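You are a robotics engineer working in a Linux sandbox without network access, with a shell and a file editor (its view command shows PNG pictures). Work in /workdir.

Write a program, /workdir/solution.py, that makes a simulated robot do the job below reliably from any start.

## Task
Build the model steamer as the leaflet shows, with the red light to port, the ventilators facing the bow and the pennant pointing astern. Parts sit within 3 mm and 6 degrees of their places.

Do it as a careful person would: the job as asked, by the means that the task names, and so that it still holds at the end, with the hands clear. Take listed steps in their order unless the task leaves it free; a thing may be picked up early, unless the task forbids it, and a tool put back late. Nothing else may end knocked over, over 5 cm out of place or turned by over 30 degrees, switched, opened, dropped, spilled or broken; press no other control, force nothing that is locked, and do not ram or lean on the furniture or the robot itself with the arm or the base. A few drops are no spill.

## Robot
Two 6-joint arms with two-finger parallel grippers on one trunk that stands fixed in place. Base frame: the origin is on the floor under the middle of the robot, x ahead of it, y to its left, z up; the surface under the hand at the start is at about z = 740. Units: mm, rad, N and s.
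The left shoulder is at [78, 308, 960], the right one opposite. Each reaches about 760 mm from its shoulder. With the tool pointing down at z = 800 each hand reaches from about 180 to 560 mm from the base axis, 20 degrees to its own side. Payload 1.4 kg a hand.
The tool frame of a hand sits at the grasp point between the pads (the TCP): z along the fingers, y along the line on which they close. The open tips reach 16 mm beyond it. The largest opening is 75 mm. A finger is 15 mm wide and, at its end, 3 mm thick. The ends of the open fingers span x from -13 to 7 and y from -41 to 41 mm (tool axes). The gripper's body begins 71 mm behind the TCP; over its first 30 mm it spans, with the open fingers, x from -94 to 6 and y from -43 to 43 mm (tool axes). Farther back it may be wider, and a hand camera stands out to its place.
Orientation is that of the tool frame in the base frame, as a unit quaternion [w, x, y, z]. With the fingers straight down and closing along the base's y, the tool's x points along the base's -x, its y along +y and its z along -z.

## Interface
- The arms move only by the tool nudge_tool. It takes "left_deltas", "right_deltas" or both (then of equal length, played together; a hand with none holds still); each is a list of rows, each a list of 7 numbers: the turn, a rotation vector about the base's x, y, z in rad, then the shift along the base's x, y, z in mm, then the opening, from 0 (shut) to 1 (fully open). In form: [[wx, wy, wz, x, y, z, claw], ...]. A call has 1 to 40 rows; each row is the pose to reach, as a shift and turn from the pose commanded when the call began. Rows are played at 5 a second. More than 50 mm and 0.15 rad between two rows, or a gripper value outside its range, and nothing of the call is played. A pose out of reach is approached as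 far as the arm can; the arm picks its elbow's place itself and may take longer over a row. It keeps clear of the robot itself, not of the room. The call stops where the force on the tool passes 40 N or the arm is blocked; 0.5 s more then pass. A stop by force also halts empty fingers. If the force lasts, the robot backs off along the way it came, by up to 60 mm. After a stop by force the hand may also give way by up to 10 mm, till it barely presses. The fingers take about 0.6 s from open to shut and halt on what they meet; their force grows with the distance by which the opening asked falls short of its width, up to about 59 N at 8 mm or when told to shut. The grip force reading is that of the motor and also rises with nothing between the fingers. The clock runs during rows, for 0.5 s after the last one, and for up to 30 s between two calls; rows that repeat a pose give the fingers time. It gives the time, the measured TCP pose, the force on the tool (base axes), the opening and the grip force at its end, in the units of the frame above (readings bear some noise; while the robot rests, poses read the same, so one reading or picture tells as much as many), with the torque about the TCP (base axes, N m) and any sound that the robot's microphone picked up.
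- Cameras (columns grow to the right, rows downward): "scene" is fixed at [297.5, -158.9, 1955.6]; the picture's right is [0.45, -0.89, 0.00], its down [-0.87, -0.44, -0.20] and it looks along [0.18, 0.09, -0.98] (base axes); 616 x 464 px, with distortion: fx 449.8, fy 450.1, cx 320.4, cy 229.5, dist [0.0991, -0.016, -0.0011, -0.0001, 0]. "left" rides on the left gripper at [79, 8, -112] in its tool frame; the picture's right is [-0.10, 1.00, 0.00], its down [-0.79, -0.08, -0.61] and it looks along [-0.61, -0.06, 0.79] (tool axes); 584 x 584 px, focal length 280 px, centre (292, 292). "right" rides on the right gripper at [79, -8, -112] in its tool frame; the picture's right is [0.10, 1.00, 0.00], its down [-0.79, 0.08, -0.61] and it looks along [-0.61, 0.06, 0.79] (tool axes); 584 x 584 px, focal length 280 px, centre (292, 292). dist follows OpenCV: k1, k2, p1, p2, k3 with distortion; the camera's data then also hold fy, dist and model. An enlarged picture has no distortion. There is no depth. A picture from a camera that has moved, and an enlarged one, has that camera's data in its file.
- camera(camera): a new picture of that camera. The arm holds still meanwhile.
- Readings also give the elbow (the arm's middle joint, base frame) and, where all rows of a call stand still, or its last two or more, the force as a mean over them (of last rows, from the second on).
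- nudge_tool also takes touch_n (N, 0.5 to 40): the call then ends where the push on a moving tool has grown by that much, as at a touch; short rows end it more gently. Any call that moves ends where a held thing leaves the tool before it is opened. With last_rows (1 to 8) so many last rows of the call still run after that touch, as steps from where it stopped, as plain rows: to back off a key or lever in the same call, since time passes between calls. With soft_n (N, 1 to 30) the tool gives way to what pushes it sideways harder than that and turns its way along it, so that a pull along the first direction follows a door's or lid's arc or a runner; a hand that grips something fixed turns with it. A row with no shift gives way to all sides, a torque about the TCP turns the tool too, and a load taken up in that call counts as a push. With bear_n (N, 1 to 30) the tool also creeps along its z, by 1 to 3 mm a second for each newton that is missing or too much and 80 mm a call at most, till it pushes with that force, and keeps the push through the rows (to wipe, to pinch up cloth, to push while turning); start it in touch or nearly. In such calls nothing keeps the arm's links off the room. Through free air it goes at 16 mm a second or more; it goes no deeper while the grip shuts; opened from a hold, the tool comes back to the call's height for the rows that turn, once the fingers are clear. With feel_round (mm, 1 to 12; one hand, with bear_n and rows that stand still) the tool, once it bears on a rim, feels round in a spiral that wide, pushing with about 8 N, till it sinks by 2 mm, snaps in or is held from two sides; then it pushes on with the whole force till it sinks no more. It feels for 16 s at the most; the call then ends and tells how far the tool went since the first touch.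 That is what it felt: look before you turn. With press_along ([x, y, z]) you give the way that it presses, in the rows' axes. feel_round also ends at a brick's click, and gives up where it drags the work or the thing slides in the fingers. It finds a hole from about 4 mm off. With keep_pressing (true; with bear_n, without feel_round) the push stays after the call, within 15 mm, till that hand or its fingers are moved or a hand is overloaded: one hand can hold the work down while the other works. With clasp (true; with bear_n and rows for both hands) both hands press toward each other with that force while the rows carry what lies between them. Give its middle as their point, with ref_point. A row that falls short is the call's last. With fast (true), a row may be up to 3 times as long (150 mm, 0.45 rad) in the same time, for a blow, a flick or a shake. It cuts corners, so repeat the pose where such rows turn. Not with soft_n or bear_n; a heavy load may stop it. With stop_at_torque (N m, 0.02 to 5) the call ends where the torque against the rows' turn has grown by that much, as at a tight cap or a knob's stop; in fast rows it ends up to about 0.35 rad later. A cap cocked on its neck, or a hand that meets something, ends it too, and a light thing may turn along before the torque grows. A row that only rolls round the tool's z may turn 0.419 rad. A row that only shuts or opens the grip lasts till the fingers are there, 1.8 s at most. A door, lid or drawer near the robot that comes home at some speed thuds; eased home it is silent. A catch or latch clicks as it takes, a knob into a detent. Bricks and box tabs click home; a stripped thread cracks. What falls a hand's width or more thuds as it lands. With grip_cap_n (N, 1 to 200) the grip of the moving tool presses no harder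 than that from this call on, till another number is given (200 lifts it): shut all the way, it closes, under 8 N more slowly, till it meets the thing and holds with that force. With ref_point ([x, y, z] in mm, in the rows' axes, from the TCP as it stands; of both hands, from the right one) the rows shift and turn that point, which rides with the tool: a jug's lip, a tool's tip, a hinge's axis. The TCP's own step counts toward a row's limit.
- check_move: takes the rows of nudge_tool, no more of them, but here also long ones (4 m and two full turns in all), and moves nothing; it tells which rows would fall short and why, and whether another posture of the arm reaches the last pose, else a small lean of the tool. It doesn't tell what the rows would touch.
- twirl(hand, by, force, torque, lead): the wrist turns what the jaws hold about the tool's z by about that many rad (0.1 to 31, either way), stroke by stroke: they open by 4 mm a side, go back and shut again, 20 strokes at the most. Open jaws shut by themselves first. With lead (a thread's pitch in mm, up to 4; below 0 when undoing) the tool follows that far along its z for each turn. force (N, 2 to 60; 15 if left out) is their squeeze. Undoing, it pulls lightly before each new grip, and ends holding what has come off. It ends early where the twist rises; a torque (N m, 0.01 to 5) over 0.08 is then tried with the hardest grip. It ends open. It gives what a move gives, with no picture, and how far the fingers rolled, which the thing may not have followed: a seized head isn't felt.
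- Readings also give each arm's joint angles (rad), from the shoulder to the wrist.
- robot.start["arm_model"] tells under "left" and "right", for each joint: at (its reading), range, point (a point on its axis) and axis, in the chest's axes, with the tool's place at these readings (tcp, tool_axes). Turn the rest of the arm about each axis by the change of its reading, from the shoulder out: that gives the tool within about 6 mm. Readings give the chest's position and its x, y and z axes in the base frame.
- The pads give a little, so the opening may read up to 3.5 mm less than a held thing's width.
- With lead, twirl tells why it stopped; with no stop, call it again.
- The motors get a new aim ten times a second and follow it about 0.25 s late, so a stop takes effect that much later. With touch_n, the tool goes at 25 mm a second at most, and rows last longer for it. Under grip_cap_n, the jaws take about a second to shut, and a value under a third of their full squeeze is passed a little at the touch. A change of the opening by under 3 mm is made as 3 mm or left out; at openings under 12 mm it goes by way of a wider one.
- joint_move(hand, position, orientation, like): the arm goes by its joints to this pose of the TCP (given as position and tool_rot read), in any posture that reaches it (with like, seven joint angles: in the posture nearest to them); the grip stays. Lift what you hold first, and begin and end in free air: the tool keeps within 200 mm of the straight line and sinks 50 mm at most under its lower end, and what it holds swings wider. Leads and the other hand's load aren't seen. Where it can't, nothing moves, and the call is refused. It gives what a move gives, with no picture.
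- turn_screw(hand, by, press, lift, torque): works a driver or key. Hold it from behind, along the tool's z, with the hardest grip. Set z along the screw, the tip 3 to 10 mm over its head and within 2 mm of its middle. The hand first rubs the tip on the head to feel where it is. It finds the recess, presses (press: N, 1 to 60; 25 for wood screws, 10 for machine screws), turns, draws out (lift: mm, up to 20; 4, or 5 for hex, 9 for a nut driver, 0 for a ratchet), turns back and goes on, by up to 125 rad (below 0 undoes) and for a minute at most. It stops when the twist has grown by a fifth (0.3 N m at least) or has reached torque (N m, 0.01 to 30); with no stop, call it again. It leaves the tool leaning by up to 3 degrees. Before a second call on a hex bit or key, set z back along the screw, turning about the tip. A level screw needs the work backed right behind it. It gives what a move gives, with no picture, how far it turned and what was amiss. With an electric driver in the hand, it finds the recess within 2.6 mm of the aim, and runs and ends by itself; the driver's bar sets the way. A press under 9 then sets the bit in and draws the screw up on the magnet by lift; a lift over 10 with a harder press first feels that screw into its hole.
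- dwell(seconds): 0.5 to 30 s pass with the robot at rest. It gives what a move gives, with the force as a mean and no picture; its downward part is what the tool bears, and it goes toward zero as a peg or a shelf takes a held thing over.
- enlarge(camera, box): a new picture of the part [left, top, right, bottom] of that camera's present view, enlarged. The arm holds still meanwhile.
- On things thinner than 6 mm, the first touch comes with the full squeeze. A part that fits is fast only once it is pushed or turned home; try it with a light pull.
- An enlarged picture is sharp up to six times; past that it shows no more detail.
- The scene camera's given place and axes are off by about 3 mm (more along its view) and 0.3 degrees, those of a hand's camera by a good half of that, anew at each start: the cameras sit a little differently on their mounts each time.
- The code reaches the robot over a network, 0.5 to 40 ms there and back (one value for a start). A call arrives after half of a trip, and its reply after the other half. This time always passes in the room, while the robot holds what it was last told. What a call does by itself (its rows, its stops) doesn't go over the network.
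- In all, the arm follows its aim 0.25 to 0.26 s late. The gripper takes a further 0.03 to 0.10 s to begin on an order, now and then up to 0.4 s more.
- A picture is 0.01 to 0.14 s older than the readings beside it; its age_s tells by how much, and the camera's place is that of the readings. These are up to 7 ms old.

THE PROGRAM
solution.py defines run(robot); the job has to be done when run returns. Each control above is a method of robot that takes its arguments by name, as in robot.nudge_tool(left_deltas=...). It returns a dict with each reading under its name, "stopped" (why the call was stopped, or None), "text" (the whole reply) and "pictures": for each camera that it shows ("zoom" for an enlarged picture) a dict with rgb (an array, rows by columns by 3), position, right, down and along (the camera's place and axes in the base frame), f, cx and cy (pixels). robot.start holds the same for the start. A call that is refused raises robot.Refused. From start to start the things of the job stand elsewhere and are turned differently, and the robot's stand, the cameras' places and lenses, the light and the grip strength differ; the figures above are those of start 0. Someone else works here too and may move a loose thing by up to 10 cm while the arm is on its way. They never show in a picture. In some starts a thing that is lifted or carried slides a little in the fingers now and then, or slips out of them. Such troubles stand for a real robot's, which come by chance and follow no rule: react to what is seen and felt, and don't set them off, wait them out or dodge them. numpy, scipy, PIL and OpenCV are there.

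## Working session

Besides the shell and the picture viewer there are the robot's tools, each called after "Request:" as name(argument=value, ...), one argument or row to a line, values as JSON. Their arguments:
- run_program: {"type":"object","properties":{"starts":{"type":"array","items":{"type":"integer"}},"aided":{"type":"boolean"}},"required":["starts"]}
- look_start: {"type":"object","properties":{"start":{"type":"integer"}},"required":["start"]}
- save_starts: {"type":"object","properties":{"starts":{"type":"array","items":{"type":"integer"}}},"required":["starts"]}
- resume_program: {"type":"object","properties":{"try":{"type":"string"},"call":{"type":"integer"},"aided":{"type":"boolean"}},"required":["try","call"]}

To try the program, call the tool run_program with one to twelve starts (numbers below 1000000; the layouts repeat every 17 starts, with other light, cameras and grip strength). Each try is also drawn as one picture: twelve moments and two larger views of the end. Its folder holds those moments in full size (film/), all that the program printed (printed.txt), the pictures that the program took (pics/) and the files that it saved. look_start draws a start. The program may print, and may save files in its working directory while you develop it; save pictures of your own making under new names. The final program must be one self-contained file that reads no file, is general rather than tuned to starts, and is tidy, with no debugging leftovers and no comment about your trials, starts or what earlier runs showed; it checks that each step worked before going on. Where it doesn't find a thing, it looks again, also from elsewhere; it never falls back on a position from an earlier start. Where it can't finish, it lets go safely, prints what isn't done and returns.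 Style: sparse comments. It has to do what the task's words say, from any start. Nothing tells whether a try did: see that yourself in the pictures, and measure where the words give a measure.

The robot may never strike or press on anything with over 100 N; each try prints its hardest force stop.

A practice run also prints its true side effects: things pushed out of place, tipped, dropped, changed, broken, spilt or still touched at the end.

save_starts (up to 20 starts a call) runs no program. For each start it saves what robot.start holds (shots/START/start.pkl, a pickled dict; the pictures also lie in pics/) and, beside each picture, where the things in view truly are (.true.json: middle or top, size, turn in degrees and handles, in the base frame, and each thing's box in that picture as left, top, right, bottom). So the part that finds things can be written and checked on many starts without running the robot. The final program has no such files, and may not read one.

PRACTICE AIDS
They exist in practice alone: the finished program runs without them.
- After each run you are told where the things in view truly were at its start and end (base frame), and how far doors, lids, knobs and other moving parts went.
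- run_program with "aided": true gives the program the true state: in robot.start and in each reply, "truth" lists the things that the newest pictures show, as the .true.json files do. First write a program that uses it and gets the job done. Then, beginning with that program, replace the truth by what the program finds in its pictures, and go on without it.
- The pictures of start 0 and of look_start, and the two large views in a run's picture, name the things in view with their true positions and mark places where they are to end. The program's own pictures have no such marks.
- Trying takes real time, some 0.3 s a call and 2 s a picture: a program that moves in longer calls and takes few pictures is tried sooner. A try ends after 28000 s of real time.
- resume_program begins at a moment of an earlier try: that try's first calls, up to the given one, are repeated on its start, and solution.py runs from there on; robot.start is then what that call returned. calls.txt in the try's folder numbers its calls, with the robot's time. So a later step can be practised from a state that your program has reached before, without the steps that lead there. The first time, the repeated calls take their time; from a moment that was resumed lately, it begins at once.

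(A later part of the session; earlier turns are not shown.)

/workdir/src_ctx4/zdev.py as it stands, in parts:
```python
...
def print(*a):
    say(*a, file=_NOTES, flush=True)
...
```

```bash
cd /workdir && cat src/j_plan.py src/zdev.py
```

```text
# ---------------------------------------------------------------- choosing the hand, the grasp and where to change grasp

BACK = 45.0
HOVER = 22.0


class Station:
    """A pose in which a part can stay, how far it slides into it, and the cost of each arm and grasp there."""

    def __init__(self, T, lead=0.0, toll=0.0, step=None):
        self.T, self.lead, self.toll, self.step = T, lead, toll, step
        self.drop = 0.0 if step is None else np.clip(lead - 5, 0, 8)
        self.after = self
        self.exact, self.cost, self.turn, self.free = False, None, None, None


class Stop:
    """The part's pose at one end of a move, and how wide the hand opens there."""

    def __init__(self, part, station, grasps, arm, g):
        self.station, self.turn, self.free = station, part.kind.same[station.turn[arm, g]], station.free[arm, g]
        self.T, self.cost = station.T @ self.turn, station.cost[arm, g]
        self.opening = np.clip(grasps.width[g] + np.clip(self.free + 1.5, 4, 18), 13, OPEN)


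class Move:
    def __init__(self, site, part, grasps, arm, g, start, goal, cost):
        self.part, self.arm, self.grasp, self.width, self.cost = part, site.arms[arm], grasps.T[g], grasps.width[g], cost
        self.start, self.goal = (Stop(part, station, grasps, arm, g) for station in (start, goal))


def reach_cost(site, arm, Ts, station):
    """How awkward these tool poses are, with the ways to them along the fingers and from above."""
    spare = leeway(arm.solve(Ts))
    ok = spare > 1.5
    near = Ts[ok]
    back, raised = near @ pose((0, 0, -BACK)), arm.solve(pose((0, 0, station.lead + HOVER / 2)) @ near)
    least = np.min([spare[ok], leeway(arm.solve(back)) + 1, leeway(raised) + 1], 0)
    camera = near[:, 2, :3] @ arm.mount[:3, 3]
    from_trunk = site.hand.from_trunk(back)
    cost = np.full(spare.shape, np.inf)
    cost[ok] = np.where((least > 1.5) & (from_trunk > 0), 1 + near[:, 2, 2], np.inf)
    wishes = ((12, least, 6), (80, camera, 60), (30, from_trunk, 25), (66, np.nan_to_num(raised[:, 2]) / DEG, 10 if station.lead > 5 else 24))
    cost[ok] += sum((np.maximum(0, wanted - have) / unit) ** 2 for wanted, have, unit in wishes)
    return cost


def rate(site, part, station, grasps, room=None):
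    """Fills in a station's costs; without the room, only the table or the mat counts as an obstacle."""
    Ts = (station.T @ part.kind.same)[:, None] @ grasps.T
    floor = MAT_TOP - MAT_THICK if room else min(MAT_TOP, apply(station.T, part.shape.points)[:, 2].min())
    widths, free = np.ceil(grasps.width / 2) * 2, np.zeros(Ts.shape[:2])
    for width in np.unique(widths):
        some = Ts[:, widths == width]
        free[:, widths == width] = 3 * ((some[..., 2, :3] @ site.hand.corners(width + 2).T).min(-1) + some[..., 2, 3] + station.drop - floor)
    costs = np.full((2, *free.shape), np.inf)
    for arm, cost in zip(site.arms, costs):
        cost[free > 1] = reach_cost(site, arm, Ts[free > 1], station)
    for width in np.unique(widths) if room else ():
        for back in (0, 15, BACK):
            wanted = np.isfinite(costs.min(0)) & (widths == width) & (free > 0.4)
            some = pose((0, 0, station.drop)) @ Ts[wanted] @ pose((0, 0, -back))
            free[wanted] = np.minimum(free[wanted], 0.1 * back + room.clearance(some, site.hand.points(width + 2), 3))
    costs += np.where(free > 0.4, (np.maximum(0, 12 - free) / 3.5) ** 2 + 4 * (free < 1), np.inf)
    for arm, cost in zip(site.arms, costs) if room else ():
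        cost[np.isfinite(cost)] += np.where(room.above(arm.limb(arm.solve(Ts[np.isfinite(cost)]))) > 0, 0, np.inf)
    station.cost, station.turn, station.exact = costs.min(1), costs.argmin(1), room is not None
    station.free = free[station.turn, np.arange(len(widths))]


def free_spots(site, kind, room, T, raised):
    """Stations where the part can lie as in the pose T, on the table or raised on the ship: the roomiest, well apart."""
    X, Y = (np.mgrid[-190:191:5.0, -30:1:5.0] if raised else np.mgrid[-480:481:15.0, -270:10:15.0]).reshape(2, -1)
    middle = apply(T, kind.mass_centre) * (1, 1, 0)
    places = apply(site.ship, np.c_[X, Y, 0 * X]) * (1, 1, 0)
    points = thinned(apply(T, kind.rim) * (1, 1, 0), kind.shape.radius / 6) - middle
    core = np.vstack([points * min(1.3, 0.3 + 14 / kind.shape.radius), box(-8, 8, -8, 8, 0, 0)])
    under = room.heights.ravel()[room.cells(places[:, None] + core)]
    places[:, 2] = under.max(1)
    places = places[(np.ptp(under, axis=1) < 0.5) & ((places[:, 2] > MAT_TOP + 1) == raised) & (places[:, 2] < MAT_TOP + 110)]
    if not len(places):
        return []
    spare = room.clearance(np.array([pose(place + UP) for place in places]), points, 100)
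    others = norm(places[:, None] - [p.middle() for p in site.parts], axis=2)
    spare += (spare > 19) * np.minimum(np.sort(others, 1)[:, 1], 90) / 5
    found = []
    for i in np.argsort(-spare):
        if spare[i] > 7 and len(found) < 12 and all(norm(places[i, :2] - other.T[:2, 3]) > 75 for other in found):
            found.append(Station(shifted(T, places[i] - middle), 0, ((38 - spare[i]) / 20) ** 2 + 4 * raised))
    return found


def sockets(site, part):
    """The pegs and holes that take a part, with their depths."""
    family = next((names for names in (RACK_HOLES, ('red light', 'green light')) if part.name in names), [part.name])
    found = [(site.seat(k), row[4], row[0]) for k, row in enumerate(LEAFLET) if row[0] in family and site.carrier(k)]
    found += [(site.ship @ pose(hole), 20, name) for name, hole in RACK_HOLES.items() if name in family]
    return [(T, lead, name) for T, lead, name in found if name != 'flagstaff' or part.name == name]


def stopovers(site, part, room, thorough):
    """Places where a part can be set down and taken again."""
    kind, found = part.kind, []
    turns = [pose(R=rz(a * DEG)) for a in range(0, 360, 30)]
    own = turns[:max(1, 12 // len(kind.same))]
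    for T, lead, name in sockets(site, part) if kind.round or not kind.pegs_apart else []:
        if all(norm((T - other.T)[:2, 3]) > 8 for other in site.lying(part)):
            found += [Station(T @ turn, lead, (name != part.name) + (T[2, 3] > MAT_TOP + 30)) for turn in own]
    for k, rest in enumerate(kind.rests):
        tipping, on_end = kind.tipping(rest), abs(rest[2, 2]) > 0.99
        if (tipping < 10 * DEG and (on_end or not kind.round)) or (k and part.T[2, 2] > 0.75 and not thorough):
            continue
        for T in [turn @ rest for turn in (own if on_end else turns)]:
            spots = free_spots(site, kind, room, T, False)
            spots += free_spots(site, kind, room, T, True) if thorough and not k else []
            for station in spots:
                station.toll += 3 * bool(k)
                rocks = thorough and tipping > 15 * DEG and (on_end or not kind.round) and station.T[2, 3] < MAT_TOP + 60
                found += [station, *(tipped(site, kind, station, tipping) if rocks else [])]
    return found


def tipped(site, kind, station, tipping):
    """Stations at which the part is let go on its edge, so that it rocks down onto its face."""
    found = []
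    radials = [math.atan2(*(station.T[:3, 3] - arm.foot[:3, 3])[1::-1]) for arm in site.arms]
    ways = [a + b for a in radials for b in (0, math.pi)]
    if not kind.round:
        side = min(station.T[:3, :2].T, key=lambda axis: abs(axis[2]))
        ways = [math.atan2(side[1], side[0]) + k * math.pi / 2 for k in range(4)]
    for way in ways:
        move = twist(np.r_[rz(way)[:, 1] * min(0.6 * tipping, 22 * DEG), 0, 0, 0], station.T[:3, 3])
        rise = apply(station.T, kind.shape.points)[:, 2].min() - apply(move @ station.T, kind.shape.points)[:, 2].min()
        found.append(Station(shifted(move @ station.T, UP * rise), 0, station.toll + 3))
        found[-1].after = station
    return found


def lead_of(site, part):
    """How far a part has to rise to come free."""
    rises = [T[2, 3] + lead - part.T[2, 3] for T, lead, _ in sockets(site, part) if norm((T - part.T)[:2, 3]) < 6]
    return max([0, *rises]) + 3


def cheapest(site, part, start, seat, stations, grasps, room, toll):
    """The first leg of the cheapest way from start to seat: where it ends, the arm and grasp, and the whole cost."""
    stations = [seat, *stations]
    after = [stations.index(station.after) for station in stations]
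    tolls = np.array([toll + station.toll for station in stations])
    for _ in range(80):
        costs = np.array([station.cost for station in stations])
        value = np.r_[0, np.full(len(stations) - 1, np.inf)]
        for _ in range(4):
            onward = costs + value[:, None, None] + grasps.cost
            value[1:] = ((costs + onward.min(0)).min((1, 2))[after] + tolls)[1:]
        chain, here = [], start
        while here is not seat and len(chain) < 5:
            total = here.cost + onward
            k, *index = np.unravel_index(total.argmin(), total.shape)
            chain.append((stations[k], index, total.min()))
            here = stations[k].after
        rough = {end for station, _, _ in chain for end in (station, station.after) if not end.exact}
        if np.isinf(chain[0][2]):
            break
        if not rough:
            return chain[0]
        for station in rough:
            rate(site, part, station, grasps, room)
    return None


def departure(site, part, room):
    """The grasps for a part and its present station; for a part in hand, that grasp is the only one there."""
    grasps, start = site.grasps(part), Station(part.T, lead_of(site, part))
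    for k, arm in enumerate(site.arms):
        if arm.held is part:
            own = in_hand(arm)
            grasps = Grasps(own + list(zip(grasps.T, grasps.width, grasps.cost)))
            size = (2, len(grasps.cost))
            start.cost, start.turn, start.free = np.full(size, np.inf), np.zeros(size, int), np.zeros(size)
            start.cost[k, :len(own)] = 0
            return grasps, start
    rate(site, part, start, grasps, room)
    return grasps, start


def in_hand(arm):
    """The present grasp, also as if the part could be set down a little askew."""
    G = inv(arm.grip)
    across = unit(G[:3, 1] * (1, 1, 0))
    most = 3 if arm.held.kind.pegs_apart else 6
    return [(pose(R=rotmat((a * across + b * np.cross(UP, across)) * DEG)) @ G, arm.width + 1, 0.15 * (a * a + b * b))
            for a in range(-most, most + 1, 3) for b in range(-most, most + 1, 3) if a * a + b * b < 1.3 * most ** 2]


def narrowed(grasps, stations):
    """The best grasps for each of these stations and a sample of the others; the stations keep only those."""
    rng = np.random.default_rng(0)
    keep = [rng.permutation(len(grasps.cost))[:150]]
    for row in (row for station in stations for row in station.cost + grasps.cost):
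        good = np.argsort(row)[:np.isfinite(row).sum()]
        keep += [good[:15], rng.permutation(good[:400])[:45], rng.permutation(good)[:30]]
    keep = np.unique(np.concatenate(keep))
    for station in stations:
        station.cost, station.turn, station.free = (a[:, keep] for a in (station.cost, station.turn, station.free))
    return grasps.only(keep)


def plan(site, part, step):
    """The first move on the cheapest way of a part to its seat."""
    room, seat = site.room(but=part, step=step), Station(site.seat(step), LEAFLET[step][4], step=step)
    grasps, start = departure(site, part, room)
    rate(site, part, seat, grasps, room)
    toll, least = 4 + 3 * site.stopovers[part.name], sum((s.cost + grasps.cost).min() for s in (start, seat))
    if np.isinf(least):
        return None
    best = cheapest(site, part, start, seat, [], grasps, room, toll)
    if best is None or best[2] > least + toll + 1:
        grasps = narrowed(grasps, [start, seat])
        for thorough in (False, True):
            stations = stopovers(site, part, room, thorough)
            for station in stations:
                rate(site, part, station, grasps)
            best = cheapest(site, part, start, seat, stations, grasps, room, toll) or best
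            if best and best[2] < least + 2 * toll + 6:
                break
    return best and Move(site, part, grasps, *best[1], start, best[0], best[2])


def any_way_up(site, arm, room):
    """Stations at which the held part is let go just above the table, whichever way up it then is."""
    found = []
    for yaw, tilt in itertools.product(range(-60, 61, 30), (0, 25, 50)):
        T = tool((0, 0, 0), yaw * DEG, tilt * DEG)
        T[2, 3] = 2 - apply(T, site.carried(arm, OPEN))[:, 2].min()
        found += free_spots(site, arm.held.kind, room, T @ arm.grip, False)
    for station in found:
        station.toll += 25
    return found


def plan_aside(site, part, away_from=None):
    """A move of a part to a free spot."""
    room = site.room(but=part)
    grasps, start = departure(site, part, room)
    grasps = narrowed(grasps, [start])
    stations = [station for station in stopovers(site, part, room, part.T[2, 2] < 0.75) if station.T[2, 3] < MAT_TOP + 70
                and (away_from is None or norm(station.T[:3, 3] - away_from) > 110 + part.shape.radius)
                and (part.refusals < 3 or not station.lead)]
    stations += [station for arm in site.arms if arm.held is part for station in any_way_up(site, arm, room)]
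    for station in stations:
        rate(site, part, station, grasps)
    for _ in range(60 if stations else 0):
        totals = np.array([start.cost + station.cost + grasps.cost + station.toll for station in stations])
        k, *index = np.unravel_index(totals.argmin(), totals.shape)
        if stations[k].exact and np.isfinite(totals.min()):
            return Move(site, part, grasps, *index, start, stations[k], totals.min())
        rate(site, part, stations[k], grasps, room)
    return None


def revised(site, move):
    """The move for the part as it really sits in the hand, down to the seat if there is room; None if it is too hard now."""
    part, old, k = move.part, move.goal.station, site.arms.index(move.arm)
    room, grasps, options = site.room(but=part, step=old.step), Grasps(in_hand(move.arm)), []
    for drop in {0.0, old.drop}:
        station = Station(old.T, old.lead, old.toll, old.step)
        station.drop, station.after = drop, old.after
        rate(site, part, station, grasps, room)
        costs = station.cost[k] + grasps.cost
        options.append(Move(site, part, grasps, k, costs.argmin(), station, station, costs.min() + 0.8 * bool(drop)))
    best = min(options, key=lambda option: option.cost)
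    best.goal.cost = move.goal.cost
    return best if best.cost < move.goal.cost + 7 else None
import pickle, time, traceback
np.set_printoptions(suppress=True, precision=2, linewidth=200)
LOG = []; SITE = []; RNG = np.random.default_rng(); CAP = 1500
_NOTES = open('notes.txt', 'w')
def note(*a):
    print(*a, file=_NOTES, flush=True)
def watch(site): SITE.append(site)
def snapshot():
    if not SITE: return None
    s = SITE[0]
    return dict(ship=s.ship, scene=s.scene, surveyed=s.surveyed, parts=[(p.name, p.T.copy(), p.step) for p in s.parts],
                arms=[dict(error=a.error.copy(), cov=a.cov.copy(), q=a.q.copy(), lost=a.lost, width=a.width, mount=a.mount, grip=a.grip, grip_doubt=a.grip_doubt,
                           held=s.parts.index(a.held) if a.held in s.parts else None) for a in s.arms])
class Logged:
    def __init__(s, robot):
        s._r = robot; s.start = robot.start; s.truth = {}; s.t = 0; s.n = 0; s.npic = 0; s.Refused = robot.Refused; s.all = []
        s.see(robot.start)
    def see(s, r):
        if 'truth' in r:
            s.truth = r['truth']
            if s.n < 60: s.all += [t for t in r['truth'] if not any(o['name'] == t['name'] and math.dist(o['centre'], t['centre']) < 8 for o in s.all)]
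        s.t = r.get('t', s.t)
    def __getattr__(s, name):
        def call(**kw):
            snap = snapshot() if name in ('camera', 'enlarge') else None
            r = getattr(s._r, name)(**kw)
            s.see(r); s.n += 1
            if r.get('pictures'): s.npic += 1
            LOG.append(dict(call=name, kw=kw, n=s.n, snap=snap, pics=list(r.get('pictures') or {}), r={k: v for k, v in r.items() if k not in ('pictures', 'text')}))
            if r.get('stopped'): note('   STOP', s.n, name, r['stopped'])
            if s.n > CAP: raise KeyboardInterrupt('too many calls')
            return r
        return call
def mark(tag, **kw):
    LOG.append(dict(call='mark', tag=tag, pics=[], at=SITE[0].robot.n, **kw))
NAMES={'long saloon':'saloon','brass binnacle':'binnacle','red side light':'red light','green side light':'green light','cowl ventilator':'ventilator','lookout barrel':'lamp'}
def true_ship(site):
    fm=[t for t in site.robot.all if t['name']=='foremast']
    return pose((fm[0]['centre'][0]+240,fm[0]['centre'][1]+230,750),rz(-math.pi/2)) if fm else None
def truth(site, part, tag, arm=None, pool=None):
    ts=[t for t in (pool or site.robot.truth or []) if NAMES.get(t['name'],t['name'])==part.name]
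    S=true_ship(site)
    if not ts or S is None: return
    T=inv(site.ship)@(arm.pose()@arm.grip if arm else part.T);mid=apply(T,part.shape.centre)
    t=min(ts,key=lambda t:norm(apply(inv(S),t['centre'])-mid));c=apply(inv(S),t['centre'])
    dy=0 if part.kind.round or t['tilt']>20 else wrap((t['yaw']*DEG+math.pi/2+math.pi*(part.name=='flagstaff')-yaw_of(T))*len(part.kind.same))/len(part.kind.same)/DEG
    mark('truth',name=part.name,what=tag,d=c-mid,dy=dy,tilt=t['tilt'])
    if norm(c-mid)>(4 if tag=='survey' else 2.5) or abs(dy)>(8 if tag=='survey' else 3) or abs(t['tilt']-tilt_of(T)/DEG)>(8 if tag=='survey' else 3):
        note(f'   truth-belief {tag} {part.name}',(c-mid).round(1),f"dyaw {dy:.0f} tilt {t['tilt']}/{tilt_of(T)/DEG:.0f} at",c.round())
def survey_truth(site):
    if site.robot.n<70:
        for p in site.parts: truth(site,p,'survey',pool=site.robot.all)
def describe(site,m):
    G=m.grasp;a=m.arm;T0=m.start.T@G;T1=m.goal.T@G
    return f"{m.part.name} {a.hand[0]} w{m.width:.0f} t{180-tilt_of(T0)/DEG:.0f}>{180-tilt_of(T1)/DEG:.0f} ln{math.asin(T1[2,1])/DEG:.0f} e{a.solve(T0)[2]/DEG:.0f}/{a.solve(T1)[2]/DEG:.0f} fr{m.start.free:.0f}/{m.goal.free:.0f} c{m.cost:.0f}"+('' if m.goal.station.step is not None else f' ->{apply(inv(site.ship),m.goal.T[:3,3]).round()}t{tilt_of(m.goal.T)/DEG:.0f}')
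_run = run
def run(robot):
    robot = Logged(robot); t0 = time.process_time()
    try:
        (globals().get('main') or _run)(robot)
    except BaseException:
        print(traceback.format_exc()[-700:]); note(traceback.format_exc())
    print('calls', robot.n, 'pics', robot.npic, 't', robot.t, 'cpu', round(time.process_time() - t0), 'MB', __import__('resource').getrusage(0).ru_maxrss // 1024)
    pickle.dump(LOG, open('log.pkl', 'wb'))
```

```bash
cd /workdir && cat src/k_act.py dev.py ed.py
```

```text
# ---------------------------------------------------------------- taking and setting a part


def look(site, arm, point, radius):
    """A close picture of a point, after a wide one unless the arm has stood still since it found itself."""
    if arm.oriented:
        return [arm.zoom(point, radius)]
    pics = [arm.shoot(), arm.zoom(point, radius)]
    orient(site, arm, pics)
    return pics


def carrier_fit(site, arm, pic, carrier, point):
    """Fits what carries a part to a picture; gives the fit, if it is good, and the carrier's own doubt."""
    shape, T = carrier
    own = (vague(0.1, 0.2) if shape is site.slipway else vague(1, (2, 2, 0.4)) if shape is site.kinds['foremast'].shape
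           else vague((0.3, 0.3, 1), (0.5, 0.5, 0.25)))
    fit = sight(arm, [pic], [carrier], point, own, [body for body in site.blockers() if body[0] is not shape], 2.5)
    mark('carrier', hand=arm.hand, support=fit.support, count=fit.count, x=motion(fit.move, point))  #D
    return fit if fit.support > 0.3 and fit.count > 20 else None, own


def look_by(site, arm, carrier, point, radius):
    """A close picture in which the carrier shows where it is believed to be; an empty list if it does not show."""
    pic = look(site, arm, point, radius)[-1]
    fit, _ = carrier_fit(site, arm, pic, carrier, point)
    if fit:
        pic.T = inv(fit.move) @ pic.T
    return [pic] if fit or arm.oriented else []


def at_rest(kind, T, ground):
    """The nearest pose in which the part lies flat on the ground, if there is one."""
    ups = np.vstack([kind.same[:, :3, :3] @ rest[2, :3] for rest in kind.rests]) @ T[:3, :3].T
    up = ups[ups[:, 2].argmax()]
    turn = rotmat(unit(np.cross(up, UP)) * math.acos(min(1.0, up[2])))
    flat = laid(kind, (turn @ T[:3, :3])[None], apply(T, kind.shape.centre)[:2], ground)[0]
    return flat if up[2] > 0.9 and abs(apply(flat - T, kind.shape.centre)[2]) < 8 else None


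def stances(site, part, T, ground):
    """Ways in which a part near a pose can really stand: the pose, a pivot, the doubt about that, and how likely it is."""
    middle, flat = apply(T, part.shape.centre), at_rest(part.kind, T, ground)
    propped = np.ptp(ground.levels[2][ground.cells(apply(T, part.kind.rim))]) > 2
    found = [(T, middle, vague(4, 2.5), -0.08 if propped else -0.22)]
    if flat is not None:
        found.append((flat, middle, vague((0.2, 0.2, 6), (2.5, 2.5, 0.2)), 0.0))
    for socket, lead, name in sockets(site, part):
        if norm((socket - T)[:3, 3]) < 9 and T[2, 2] > 0.9:
            upright, pivot = pose(socket[:3, 3], rz(yaw_of(T))), socket[:3, 3] + UP * lead / 2
            found.append((upright, pivot, vague((1, 1, 6), (0.4, 0.4, 0.3)), 0.03))
            if part.name == 'flagstaff' != name:
                found += [(twist(np.r_[upright[:3, :3] @ rz(a * DEG)[:, 1] * 10 * DEG, 0, 0, 0], pivot) @ upright, pivot,
                           vague((4, 4, 6), (0.5, 0.5, 0.3)), 0.0) for a in range(0, 360, 60)]
    return found


def refit(site, arm, pics, part):
    """Finds a loose part afresh near where it was; if it is not there, it is struck off."""
    site.parts.remove(part)
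    ground, view = site.room(surveyed=True), View(site, pics[-1])
    middle, eye, blockers = part.middle(), view.pic.T[:3, 3], site.blockers()
    view.cover([(p.shape, p.T) for p in site.lying() if norm(p.middle() - eye) < norm(middle - eye) and p.step is None])
    finds = [Find(site, [view], part.name, T) for T in [part.T, *guesses(site, [view], part.kind, middle, middle - eye, ground)]]
    best = max(finds, key=lambda find: (find.sure, find.score))
    found = min(best.T @ part.kind.same, key=lambda T: norm(T[:3, :3] - part.T[:3, :3]))
    options = [(T, pivot, own, bonus + extra) for near, extra in [(part.T, 0.04)] + [(found, 0.0)] * bool(best.sure)
               for T, pivot, own, bonus in stances(site, part, near, ground)]
    fits = [sight(arm, pics, [(part.shape, T)], pivot, own, blockers, 2.5, **ONE_PART) for T, pivot, own, _ in options]
    most = max(1, *[fit.count for fit in fits])
    fit, (T, pivot, own, _) = max(zip(fits, options), key=lambda both: both[0].support * (both[0].count / most) ** 0.3 + both[1][3])
    mark('refit', name=part.name, sure=best.sure, fits=[(f.support, f.count, o[3]) for f, o in zip(fits, options)], support=fit.support)  #D
    if fit.support < (0.4 if best.sure else 0.55) or fit.count < 15:
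        note('  refit', best.sure, round(fit.support, 2), fit.count)  #D
        site.mislaid.append(middle)
        raise Trouble(f'the {part.name} is not where it was')
    part.T = accept(arm, pics, fit, pivot, own) @ T
    site.parts.append(part)


def find_held(site, arm, pics):
    """Measures how the held part sits in the fingers; it is taken to have slid only where the pictures clearly say so."""
    part, hand = arm.held, arm.pose()
    T, R, pivot = hand @ arm.grip, hand[:3, :3], apply(hand, (0, 0, 8))
    axes, blockers = np.kron(np.eye(2), R), site.blockers([part])
    down, pitch, roll = np.r_[0, 0, 0, unit(R[:, 1] * R[2, 1] - UP)], np.r_[R[:, 1], 0, 0, 0] * DEG, np.r_[R[:, 2], 0, 0, 0] * DEG
    spin = np.r_[T[:3, 2], np.cross(T[:3, 2], pivot - T[:3, 3])] * DEG * (not part.kind.round and not part.kind.pegs_apart)
    firm = axes @ arm.grip_doubt @ axes.T + vague(0.5, 0.25) + np.outer(spin, spin)
    slid = firm + vague((2, 5, 2), (1.5, 0.3, 1.5), R) + 9 * np.outer(down, down) + 100 * np.outer(spin, spin)
    astray = firm + vague((15, 25, 15), (7, 1, 7), R)
    turn = min(6, 3 / norm(apply(T, part.shape.points) - pivot, axis=1).max() / DEG)

    def fitted(doubt, odds, start, reach=2.0):
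        fit = align(pics, [(part.shape, T)], pivot, np.linalg.inv(doubt), blockers, reach, start, **ONE_PART)
        x = motion(fit.move, pivot)
        fit.cost, fit.doubt = odds + x @ np.linalg.solve(doubt, x) / 2, np.linalg.solve(np.eye(6) + doubt @ fit.info, doubt)
        fit.odds = odds  #D
        return fit
    starts = [*[k * down for k in (-3, 0, 3, 7)], *[k * turn * pitch for k in (-2, -1, 1, 2)], *[k * spin for k in (-14, 14) if spin.any()]]
    fits = [fitted(firm, 0, None), *[fitted(slid, 3, start) for start in starts]]
    if max(fit.support for fit in fits) < 0.55:
        starts = [a * pitch + k * down for a in (-45, -30, -18, -9, 0, 9, 18, 30, 45) for k in (-6, 0, 6, 12)]
        starts += [a * pitch + b * roll for a in (-15, 0, 15) for b in (-35, -18, 18, 35)]
        fits += [fitted(astray, 6, start, 3.0) for start in starts]
    most = max(60, *[fit.count for fit in fits[:9]])
    fit = max(fits, key=lambda fit: 30 * fit.support * min(1, fit.count / most) ** 0.5 - fit.cost)
    x = motion(fit.move, pivot)  #D
    mark('held', name=part.name, support=fit.support, count=fit.count, x=np.r_[R.T @ x[:3] / DEG, R.T @ x[3:]], odds=fit.odds, first=fits[0].support)  #D
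    if fit.support < 0.33 and fit.count > 15:
        note('  held?', round(fit.support, 2), fit.count)  #D
        return False
    arm.grip, arm.grip_doubt, part.T = inv(hand) @ fit.move @ T, axes.T @ fit.doubt @ axes, fit.move @ T
    return True


def find_held_aside(site, arm, carrier, point):
    """Corrects the held part's distance from its own camera by a picture from the other hand."""
    part, hand = arm.held, arm.pose()
    T, pivot = hand @ arm.grip, apply(hand, (0, 0, 8))
    pics = look_by(site, arm.mate.onlooker(), carrier, point, 40)
    if not pics:
        return
    away, pitch = np.r_[0, 0, 0, unit(pivot - arm.camera()[:3, 3])], np.r_[hand[:3, 1], 0, 0, 0] * DEG
    prior = np.linalg.inv(vague(0.5, 0.4) + 2.0 ** 2 * np.outer(away, away) + 1.5 ** 2 * np.outer(pitch, pitch))
    fits = [align(pics, [(part.shape, T)], pivot, prior, site.blockers([part]), 1.8, k * away, **ONE_PART) for k in (0, -2.5, 2.5, -5, 5)]
    fit = max(fits, key=lambda fit: 30 * fit.support - motion(fit.move, pivot) @ prior @ motion(fit.move, pivot) / 2)
    mark('aside', name=part.name, support=fit.support, count=fit.count, x=motion(fit.move, pivot), away=away, T=T, cam=pics[0].T, fit=fit.move)  #D
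    if fit.support > 0.45 and fit.count > 15:
        arm.grip, part.T = inv(hand) @ fit.move @ T, fit.move @ T


def tolerance(turn, shift, R=np.eye(3)):
    """Scales an error so that these degrees and mm along the axes R count as one."""
    return np.kron(np.eye(2), R.T) / np.r_[np.broadcast_to(turn, 3) * DEG, np.broadcast_to(shift, 3)][:, None]


def exceeds(A, B, degrees, mm):
    change = gap(A, B)
    return norm(change[:3]) > degrees * DEG or norm(change[3:]) > mm


def let_go(arm, opening):
    if arm.held:
        arm.held.T, arm.held.refusals, arm.held = arm.pose() @ arm.grip, 0, None
    arm.play([arm.aim], opening)
    arm.glide(arm.pose() @ pose((0, 0, -BACK)))


def pick(site, move, step):
    """Takes the part, unless a close look shows that it lies otherwise than planned, or is home already."""
    arm, part = move.arm, move.part
    planned, rise = move.start.T @ move.grasp, move.start.station.lead
    site.travel(arm, arm.solve(planned @ pose((0, 0, -BACK))), site.room(), move.start.opening)
    refit(site, arm, look(site, arm, part.middle(), max(40, 1.15 * part.shape.radius)), part)
    truth(site, part, 'lying')  #D
    if part.name == LEAFLET[step][0] and not exceeds(part.T, site.seat(step), 360, 3) and seated(site, arm, part, step):
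        return
    T = part.T @ move.start.turn @ move.grasp
    slack = np.clip(move.start.free / 2, 2.5, 6) * (1 + part.changes / 2)
    if exceeds(planned, T, 1.5 * slack, slack) or leeway(arm.solve(T)) < 0:
        note('  changed', gap(planned, T) / (DEG, DEG, DEG, 1, 1, 1))  #D
        part.changes += 1
        return
    part.changes, spare = 0, (move.start.opening - move.width) / 2
    for back, within in ((24, (3, min(spare / 2, 2.5), 6)), (0, (1.8, min(spare / 1.5, 2.5), 1.8))):
        arm.glide(T @ pose((0, 0, -back)))
        arm.trim(np.eye(4), T @ pose((0, 0, -back)), tolerance(2.5, within, T[:3, :3]), 6)
    off = gap(np.eye(4), inv(T) @ arm.pose())
    if norm(off[3:]) > 5:
        let_go(arm, None)
        raise Trouble(f'the fingers did not get round the {part.name}')
    leaning = abs(move.grasp[2, 1]) > 0.08 and abs(T[2, 1]) > 0.08
    arm.play([arm.aim], 0, grip_cap_n=30 if leaning else 200)
    mark('pick', name=part.name, off=np.r_[off[:3] / DEG, off[3:]], width=arm.width, expected=move.width, lean=T[2, 1])  #D
    if arm.width < max(2.5, 0.6 * move.width - 2) or arm.width > move.width + 5:
        note('  width', arm.width)  #D
        let_go(arm, move.start.opening)
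        raise Trouble(f'the {part.name} is not between the fingers')
    off = gap(np.eye(4), inv(T) @ arm.pose()) * (0, 1, 0, 1, 0, 1)
    part.T = part.T @ move.start.turn
    arm.held, arm.grip = part, inv(move.grasp @ pose(off[3:], rotmat(off[:3])))
    arm.grip_doubt, before = vague((1.5, 2.5, 1.5), (1.2, 0.5, 1.2)), arm.pose()
    arm.grasp = move.grasp
    arm.glide(shifted(before, UP * (rise + HOVER)))
    middle = apply(arm.pose() @ arm.grip, part.shape.centre)
    if not find_held(site, arm, [arm.shoot(), arm.zoom(middle, max(30, part.shape.radius))]) and rise < 5:
        arm.follow([arm.solve(before)], 8.0, free=False)
        let_go(arm, move.start.opening)
        raise Trouble(f'the {part.name} cannot be made out in the fingers')


def aim_at(site, arm, station, goal, close=True):
    """Looks at the held part and at what is to carry it; gives the part's goal as now seen."""
    part = arm.held
    foot = apply(arm.pose(), arm.grip[:3, 3])
    top = min(part.shape.high[2], 45)
    radius = max(38, norm(part.shape.high[:2]) + 12, (norm(foot - goal[:3, 3]) + top) / 2 + 8)
    pics = look(site, arm, (goal[:3, 3] + foot + top * UP) / 2, radius)
    if not find_held(site, arm, pics) and station.lead:
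        raise Trouble(f'the {part.name} cannot be made out in the fingers')
    if not station.lead:
        return goal
    shape, T = site.carrier(station.step) if station.step is not None else (site.slipway, site.ship)
    entry = goal[:3, 3] + UP * station.lead
    fit, own = carrier_fit(site, arm, pics[-1], (shape, T), entry)
    move = accept(arm, pics, fit, entry, own) if fit else np.eye(4)
    if close:
        find_held_aside(site, arm, (shape, move @ T), entry)
    return pose(goal[:3, 3] + apply(move, entry) - entry, move[:3, :3] @ goal[:3, :3])


class Search:
    """Where the seat may really lie, about the place where it was seen."""

    def __init__(self, ray):
        self.spots = np.mgrid[-6:6.1:0.5, -6:6.1:0.5].reshape(2, -1).T
        along = self.spots @ ray
        self.chance = (1 + (along / 2.2) ** 2 + ((self.spots ** 2).sum(1) - along ** 2) / 1.7 ** 2) ** -2.5
        self.catch = np.exp(-(norm(self.spots[:, None] - self.spots, axis=2) / 1.7) ** 2)

    def best(self):
        return np.r_[self.spots[(self.catch @ self.chance).argmax()], 0]

    def missed(self, spot):
        self.chance *= 1 - 0.8 * np.exp(-(norm(self.spots - spot, axis=1) / 1.4) ** 4)


def insert(site, move, planned):
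    """Brings the held part onto its pegs or into its hole; where it rests on them, it lifts and tries beside."""
    arm, kind, station = move.arm, move.part.kind, move.goal.station
    lead, grip, goal, search = station.lead, arm.grip, planned, None
    spin = 20 if kind.round else 50 / kind.pegs_apart if kind.pegs_apart else 1.5
    in_hole = move.part.name in RACK_HOLES

    def foot():
        return apply(arm.pose(), arm.grip[:3, 3])

    def height():
        return foot()[2] - goal[2, 3]

    def entered(within):
        return height() < lead - 2.5 and norm((foot() - goal[:3, 3])[:2]) < within
    for attempt in range(10):
        if attempt % 3 == 0:
            arm.glide(shifted(goal, UP * (lead + 9)) @ inv(arm.grip))
            goal = aim_at(site, arm, station, planned)
            if exceeds(grip, arm.grip, 6, 7):
                arm.glide(shifted(arm.pose(), UP * HOVER))
                return False
        search = search or Search(unit((goal - arm.camera())[:2, 3]))
        if height() < lead + 3:
            arm.follow([arm.lowered(height() - lead - 8)], 4.0)
        slope = arm.jacobian(foot())[3:, 1]
        slope /= slope[2]
        within = tolerance((2, 2, spin), (0.7, 0.7, 4))
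        within[3:5, 5] = -slope[:2] / 0.7
        n = site.robot.n  #D
        arm.trim(arm.grip, shifted(goal, UP * (lead - 1) + slope * 9 + search.best()), within, 8)
        landing = (foot() - goal[:3, 3] - slope * (height() - lead + 1))[:2]
        e0, n = gap(goal, arm.pose() @ arm.grip), site.robot.n - n  #D
        truth(site, move.part, 'hover', arm)  #D
        arm.press(arm.lowered(height() - lead + 7), foot(), 2.0, 1.6 if attempt else 0.8)
        e1 = gap(goal, arm.pose() @ arm.grip)  #D
        mark('peck', name=move.part.name, step=station.step, attempt=attempt, lead=lead, aside=search.best(), landing=landing, e0=e0, e1=e1, trims=n, q=arm.q, goal=goal)  #D
        note(f'  peck {attempt} n{n} lead {lead} land', landing.round(1), 'rot', (e0[:3] / DEG).round(1), f'h {e0[5]:.0f} ->', e1[3:].round(1))  #D
        if entered(5):
            for _ in range(2 + int(lead / 20)):
                q = arm.solve(pose(foot() + UP * max(station.drop - 1 - height(), -15), goal[:3, :3]) @ inv(arm.grip))
                if height() > station.drop + 3 and leeway(q) > -4:
                    arm.press(q, foot(), 1.5, 0.8)
            e3 = gap(goal, arm.pose() @ arm.grip)  #D
            deep = in_hole and height() < lead - 9
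            goal = aim_at(site, arm, station, planned)
            note(f'  in drop {station.drop} h {e3[5]:.1f} seen', (gap(goal, arm.pose() @ arm.grip) / (DEG, DEG, DEG, 1, 1, 1)).round(1))  #D
            if entered(8 if deep else 3):
                return True
            arm.glide(shifted(arm.pose(), UP * (lead + 9 - height())))
        search.missed(landing)
    move.part.refusals += 1
    raise Trouble(f'the {move.part.name} does not go home')


def measure(site, arm, part, step):
    """Fits a part to its seat in a picture from each hand; gives the seat, the fit and how far off the part is."""
    T = min(site.seat(step) @ part.kind.same, key=lambda T: norm(T[:3, :3] - part.T[:3, :3]))
    foot, middle, lead = T[:3, 3], apply(T, part.shape.centre), LEAFLET[step][4]
    pics = [pic for eye in (arm, arm.mate.onlooker()) for pic in look_by(site, eye, site.carrier(step), middle, max(38, 1.1 * part.shape.radius))]
    if not pics:
        raise Trouble('the ship cannot be made out')
    prior = spread((1.5, 1.5, 1.5 if part.kind.pegs_apart else 8), (0.8, 0.8, 3))
    starts = [np.zeros(6), *[np.r_[0, 0, 0, UP * h] for h in (3, min(6, lead), min(12, lead))]]
    starts += [np.r_[UP * a * DEG, 0, 0, 0] for a in (-30, -12, 12, 30) if len(part.kind.same) == 1 and not part.kind.pegs_apart]
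    fits = [align(pics, [(part.shape, T)], foot, prior, site.blockers([part]), 2.0, start, **ONE_PART) for start in starts]
    fit = max(fits, key=lambda fit: fit.support * fit.count ** 0.25 * (1.06 if fit is fits[0] else 1))
    off = motion(fit.move, foot)
    mark('seated', name=part.name, step=step, support=fit.support, count=fit.count, off=off, cams=[pic.T for pic in pics], T=T)  #D
    note(f'  seated {part.name} sup {fit.support:.2f} n {fit.count} v{len(pics)}', (off / (DEG, DEG, DEG, 1, 1, 1)).round(1))  #D
    return T, fit, max(norm(off[3:]) / 2.3, norm(off[:2]) / (4.5 * DEG), abs(off[2]) / (4 * DEG) * (not part.kind.round))


def seated(site, arm, part, step):
    """Tells whether a part is seen home on its seat and turned the right way, and notes that."""
    T, fit, off = measure(site, arm, part, step)
    clear = fit.support > 0.4 and fit.count > 15
    part.T, part.step = (T, step) if clear and off < 1 else (fit.move @ T if clear else part.T, None)
    note('  NOT home') if part.step is None else 0  #D
    return part.step is not None


def place(site, move):
    """Carries the held part to the move's goal and leaves it there, unless it has slid and needs a new plan."""
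    arm, part, station = move.arm, move.part, move.goal.station
    planned, grip = move.goal.T @ move.grasp @ arm.grip, arm.grip
    site.travel(arm, arm.solve(shifted(planned, UP * (station.lead + HOVER)) @ inv(arm.grip)), site.room())
    goal = aim_at(site, arm, station, planned, False)
    if exceeds(grip, arm.grip, 3, 3.5):
        note('  slid', gap(grip, arm.grip) / (DEG, DEG, DEG, 1, 1, 1))  #D
        return
    if not station.lead:
        arm.glide(shifted(goal, UP * 5) @ inv(arm.grip))
        arm.trim(arm.grip, shifted(goal, UP * 5), tolerance((2, 2, 5), (3, 3, 2.5)), 4)
        arm.follow([arm.lowered(gap(goal, arm.pose() @ arm.grip)[5] + 2.5)], 2.5, free=False)
    elif not insert(site, move, planned):
        return
    let_go(arm, move.goal.opening)
    if station.step is None:
        site.stopovers[part.name] += 1
        part.T = pose(station.after.T[:3, 3] + (part.T - goal)[:3, 3] * (1, 1, 0) * (not station.lead), (station.after.T @ move.goal.turn)[:3, :3])
    else:
        part.T = move.goal.T
        seated(site, arm, part, station.step)
        truth(site, part, 'placed')  #D
import sys,json,pickle,glob,os,time
import numpy as np
from types import SimpleNamespace as NS
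np.set_printoptions(suppress=True,precision=2,linewidth=190)
for f in sorted(glob.glob('src/[a-y]_*.py')): exec(compile(open(f).read(),f,'exec'))
from mont import mont
note=print
def mark(*a,**k): pass
def watch(s): pass
def truth(*a,**k): pass
def survey_truth(s): pass
def loaddata(f):
    d=json.load(open(f.replace('.png','.json')));d['rgb']=cv2.imread(f)[...,::-1];return d
def loadpic(f):
    p=Picture(loaddata(f));p.file=f;return p
def draw(pic,bodies,blockers=(),flip=True,scale=1,label=None):
    im=(255*(np.clip(pic.rgb[...,::-1],0,255)/255.)**.75).astype('u1').copy()
    if scale!=1: im=cv2.resize(im,None,fx=scale,fy=scale,interpolation=cv2.INTER_CUBIC)
    bs=[(b[0],b[1],0.0) for b in bodies]
    for k,(s,T,_) in enumerate(bs):
        _,P,uv,n,d=outline(pic,s,T,[*bs[:k],*bs[k+1:],*blockers],spacing=4/scale,most=2500)
        for u in uv: cv2.circle(im,tuple(np.round(((u+.5)*scale-.5)*16).astype(int)),12,(255,0,255),-1,cv2.LINE_AA,4)
    if flip: im=im[::-1,::-1].copy()
    if label: cv2.putText(im,label,(5,22),0,.7,(0,255,255),2)
    return im
def loadlog(d):
    log=pickle.load(open(d+'/log.pkl','rb'))
    fs=sorted([p for p in glob.glob(d+'/pics/*.png') if not os.path.basename(p).startswith('000_')],key=lambda p:int(os.path.basename(p).split('_')[0]))
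    es=[e for e in log if e['pics']]
    if len(fs)!=len(es): print('picture count differs',len(fs),len(es))
    for e,f in zip(es,fs): e['file']=f
    return log
def survey_dir(s): return f'runs/{"010" if s<9 else "011"}_start{s}'
def start_of(s): return pickle.load(open(f'shots/{s}/start.pkl','rb'))
NAMES={'long saloon':'saloon','brass binnacle':'binnacle','red side light':'red light','green side light':'green light','cowl ventilator':'ventilator','lookout barrel':'lamp'}
def true_part(site,t):
    name=NAMES.get(t['name'],t['name'])
    if name not in site.kinds: return None
    k=site.kinds[name];R=rz(t['yaw']*DEG)
    p=Part(name,k,pose(np.array(t['centre'])-R@k.shape.centre,R));p.tilt=t['tilt'];p.centre=np.array(t['centre']);return p
def load_views(site,s):
    V=pickle.load(open(f'views/{s}.pkl','rb'));site.ship=V['ship'];fix=V['ship']@inv(V['true'])
    truth=[p for p in (true_part(site,t) for t in pickle.load(open('truth.pkl','rb'))[s]) if p]
    for p in truth: p.T=fix@p.T;p.centre=apply(fix,p.centre)
    for v in V['views']:
        v['pics']=[loadpic(f) for f in v['files']]
        for p in v['pics']: p.T=v['T']
        v['hands']=[]
        if v['hand']:
            for p in v['pics']: p.hand=site.hand.bodies(inv(p.T)@v['tool'],v['width'],1.2)
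    return V['views'],truth

import hashlib
_fg=find_grasps
def find_grasps(kind,hand):
    key=hashlib.md5((open('src/f_hand.py').read().split('class Grasps')[1]+repr((kind.shape.points.sum(),kind.pinch_at.tolist(),list(kind.pinch_turns),list(kind.leans),kind.widest,hand.body.points.sum()))).encode()).hexdigest()
    f=f'/tmp/g_{key}.pkl'
    if os.path.exists(f): return pickle.load(open(f,'rb'))
    g=_fg(kind,hand);pickle.dump(g,open(f,'wb'));return g

def restore(site,snap):
    site.ship,site.scene,site.surveyed=snap['ship'],snap['scene'],snap['surveyed'];site.parts=[];site.mislaid=[]
    for n,T,step in snap['parts']:
        p=Part(n,site.kinds[n],T.copy());p.step=step;site.parts.append(p)
    for a,d in zip(site.arms,snap['arms']):
        for k,v in d.items(): setattr(a,k,v.copy() if hasattr(v,'copy') else v)
        a.held=None if d['held'] is None else site.parts[d['held']]
def moment(site,log,n):
    """state and pictures of the look that holds call n"""
    es=[e for e in log if e['call']!='mark'];i=next(k for k,e in enumerate(es) if e['n']==n)
    while not es[i]['pics']: i-=1
    while es[i]['call']=='enlarge' and es[i-1]['pics']: i-=1
    restore(site,es[i]['snap']);arm=site.arms[es[i]['kw']['camera']=='right'];fs=[es[i]['file']];i+=1
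    while i<len(es) and es[i]['call']=='enlarge': fs.append(es[i]['file']);i+=1
    return arm,[arm.mount_picture(loadpic(f)) for f in fs]
def bench(site,c,key='snap'):
    restore(site,c[key]);arm=site.arms[c['hand']=='right'];return arm,[arm.mount_picture(loadpic(f)) for f in c['files']]
def cases(pat='*'): return [c for f in sorted(glob.glob(f'bench/{pat}.pkl')) for c in pickle.load(open(f,'rb'))]
def versus(c,part,T):
    "truth less belief: centre, yaw, tilt"
    mid=apply(T,part.shape.centre);ts=[t for t in c['truth'] if t['name']==part.name]
    if not ts: return None
    t=min(ts,key=lambda t:norm(t['centre']-mid));n=len(part.kind.same)
    dy=0 if part.kind.round or t['tilt']>20 else wrap((t['yaw']+math.pi*(part.name=='flagstaff')-yaw_of(T))*n)/n/DEG
    return np.r_[t['centre']-mid,dy,t['tilt']-tilt_of(T)/DEG]
def sub(f,a,b,n=1):
    f='src/'+f+'.py';s=open(f).read();assert s.count(a)>=1,(f,a);open(f,'w').write(s.replace(a,b,n))
def between(f,a,b,new):
    f='src/'+f+'.py';s=open(f).read();i=s.index(a);j=s.index(b,i+1) if b else len(s);open(f,'w').write(s[:i]+new+s[j:])
```

```bash
cd /workdir && export OMP_NUM_THREADS=1 OPENBLAS_NUM_THREADS=1 && cat t56.py nf.py && python3 -c "
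import pickle
T=pickle.load(open('truth.pkl','rb'))
for t in T[0]:
    if t['name'] in ('flagstaff','foremast','mainmast','lookout barrel') or 'flag' in t['name'] or 'mast' in t['name']: print(t)
print([t['name'] for t in T[0]])
" && ls runs | tail -30
```

```text
"t56 RUN SCALE N...: belief drawn on the pictures of the looks that hold these calls (w: wide only, z: zoom only)"
from dev import *
d='runs/'+sys.argv[1];log=loadlog(d);site=Site(NS(start=start_of(int(d.split('start')[1])%17)));ims=[]
es=[e for e in log if e['call']!='mark']
for a in sys.argv[3:]:
    n=int(a.rstrip('wzp'));arm,pics=moment(site,log,n)
    bodies=[(site.slipway,site.ship)]+[(p.shape,arm.pose()@arm.grip if p is arm.held else p.T) for p in site.parts if p is not arm.mate.held]
    for p in pics[:1] if 'w' in a else pics[-1:] if 'z' in a else pics:
        ims.append(draw(p,[] if 'p' in a else bodies,[(site.belly,site.ship,0)],label=a))
mont(ims,3 if len(ims)!=4 else 2,'v/m.png',float(sys.argv[2]))
"notes, without the lines of steps that went smoothly; nf.py RUNDIR [FROM TO]"
import sys,re
L=[l.rstrip() for l in open(f'runs/{sys.argv[1]}/notes.txt')]
a,b=(int(sys.argv[2]),int(sys.argv[3])) if len(sys.argv)>2 else (-1,99)
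groups=[[]];cur=-1;ids=[-1]
for l in L:
    m=re.match(r'STEP (\d+)',l)
    if m and int(m[1])!=cur: cur=int(m[1]);groups.append([]);ids.append(cur)
    groups[-1].append(re.sub(r'\s+',' ',re.sub(r'np.float64\(([^)]*)\)',r'\1',l)).replace('[ ','[').replace('. ',' ').replace('.]',']').replace('truth-belief','T-B'))
ok=[]
for k,g in zip(ids,groups):
    if not a<=k<=b: continue
    t='\n'.join(g)
    if k>=0 and not re.search('TROUBLE|False|NOT|peck [2-9]|NO PLAN|STOP|Error|INSPECT|missing',t) and 'seated' in t and t.count('slid')<2:
        ok.append(f"{k}:{t.count(' pick ')}/{t.count('peck')}"+' '.join(l[:70] for l in g if 'T-B placed' in l));continue
    if ok: print('ok',*ok);ok=[]
    last=[]
    for l in g:
        if l in last[-3:]: continue
        last.append(l);print(l[:125].replace('nudge_tool stopped in ','').replace('the commanded pose is now',''))
if ok: print('ok',*ok)
{'name': 'foremast', 'centre': [340.0, -310.0, 826.0], 'size': [14.0, 14.0, 153.0], 'yaw': -90.0, 'tilt': 0, 'foot_top_z': [750.0, 903.0]}
['long saloon', 'boat deck', 'wheelhouse', 'stern cabin', 'funnel', 'brass binnacle', 'capstan', 'red side light', 'cowl ventilator', 'lifeboat', 'hatch cover', 'green side light', 'cowl ventilator', 'lifeboat', 'hatch cover', 'foremast']
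012_start3
013_start0
014_start0
015_start0
015_start1
015_start2
016_start0
016_start1
016_start10
016_start12
016_start14
016_start16
016_start2
016_start4
016_start5
016_start7
016_start8
016_start9
017_start0
017_start12
017_start16
017_start2
017_start5
017_start9
018_start17
018_start18
018_start21
018_start25
018_start27
018_start33
```

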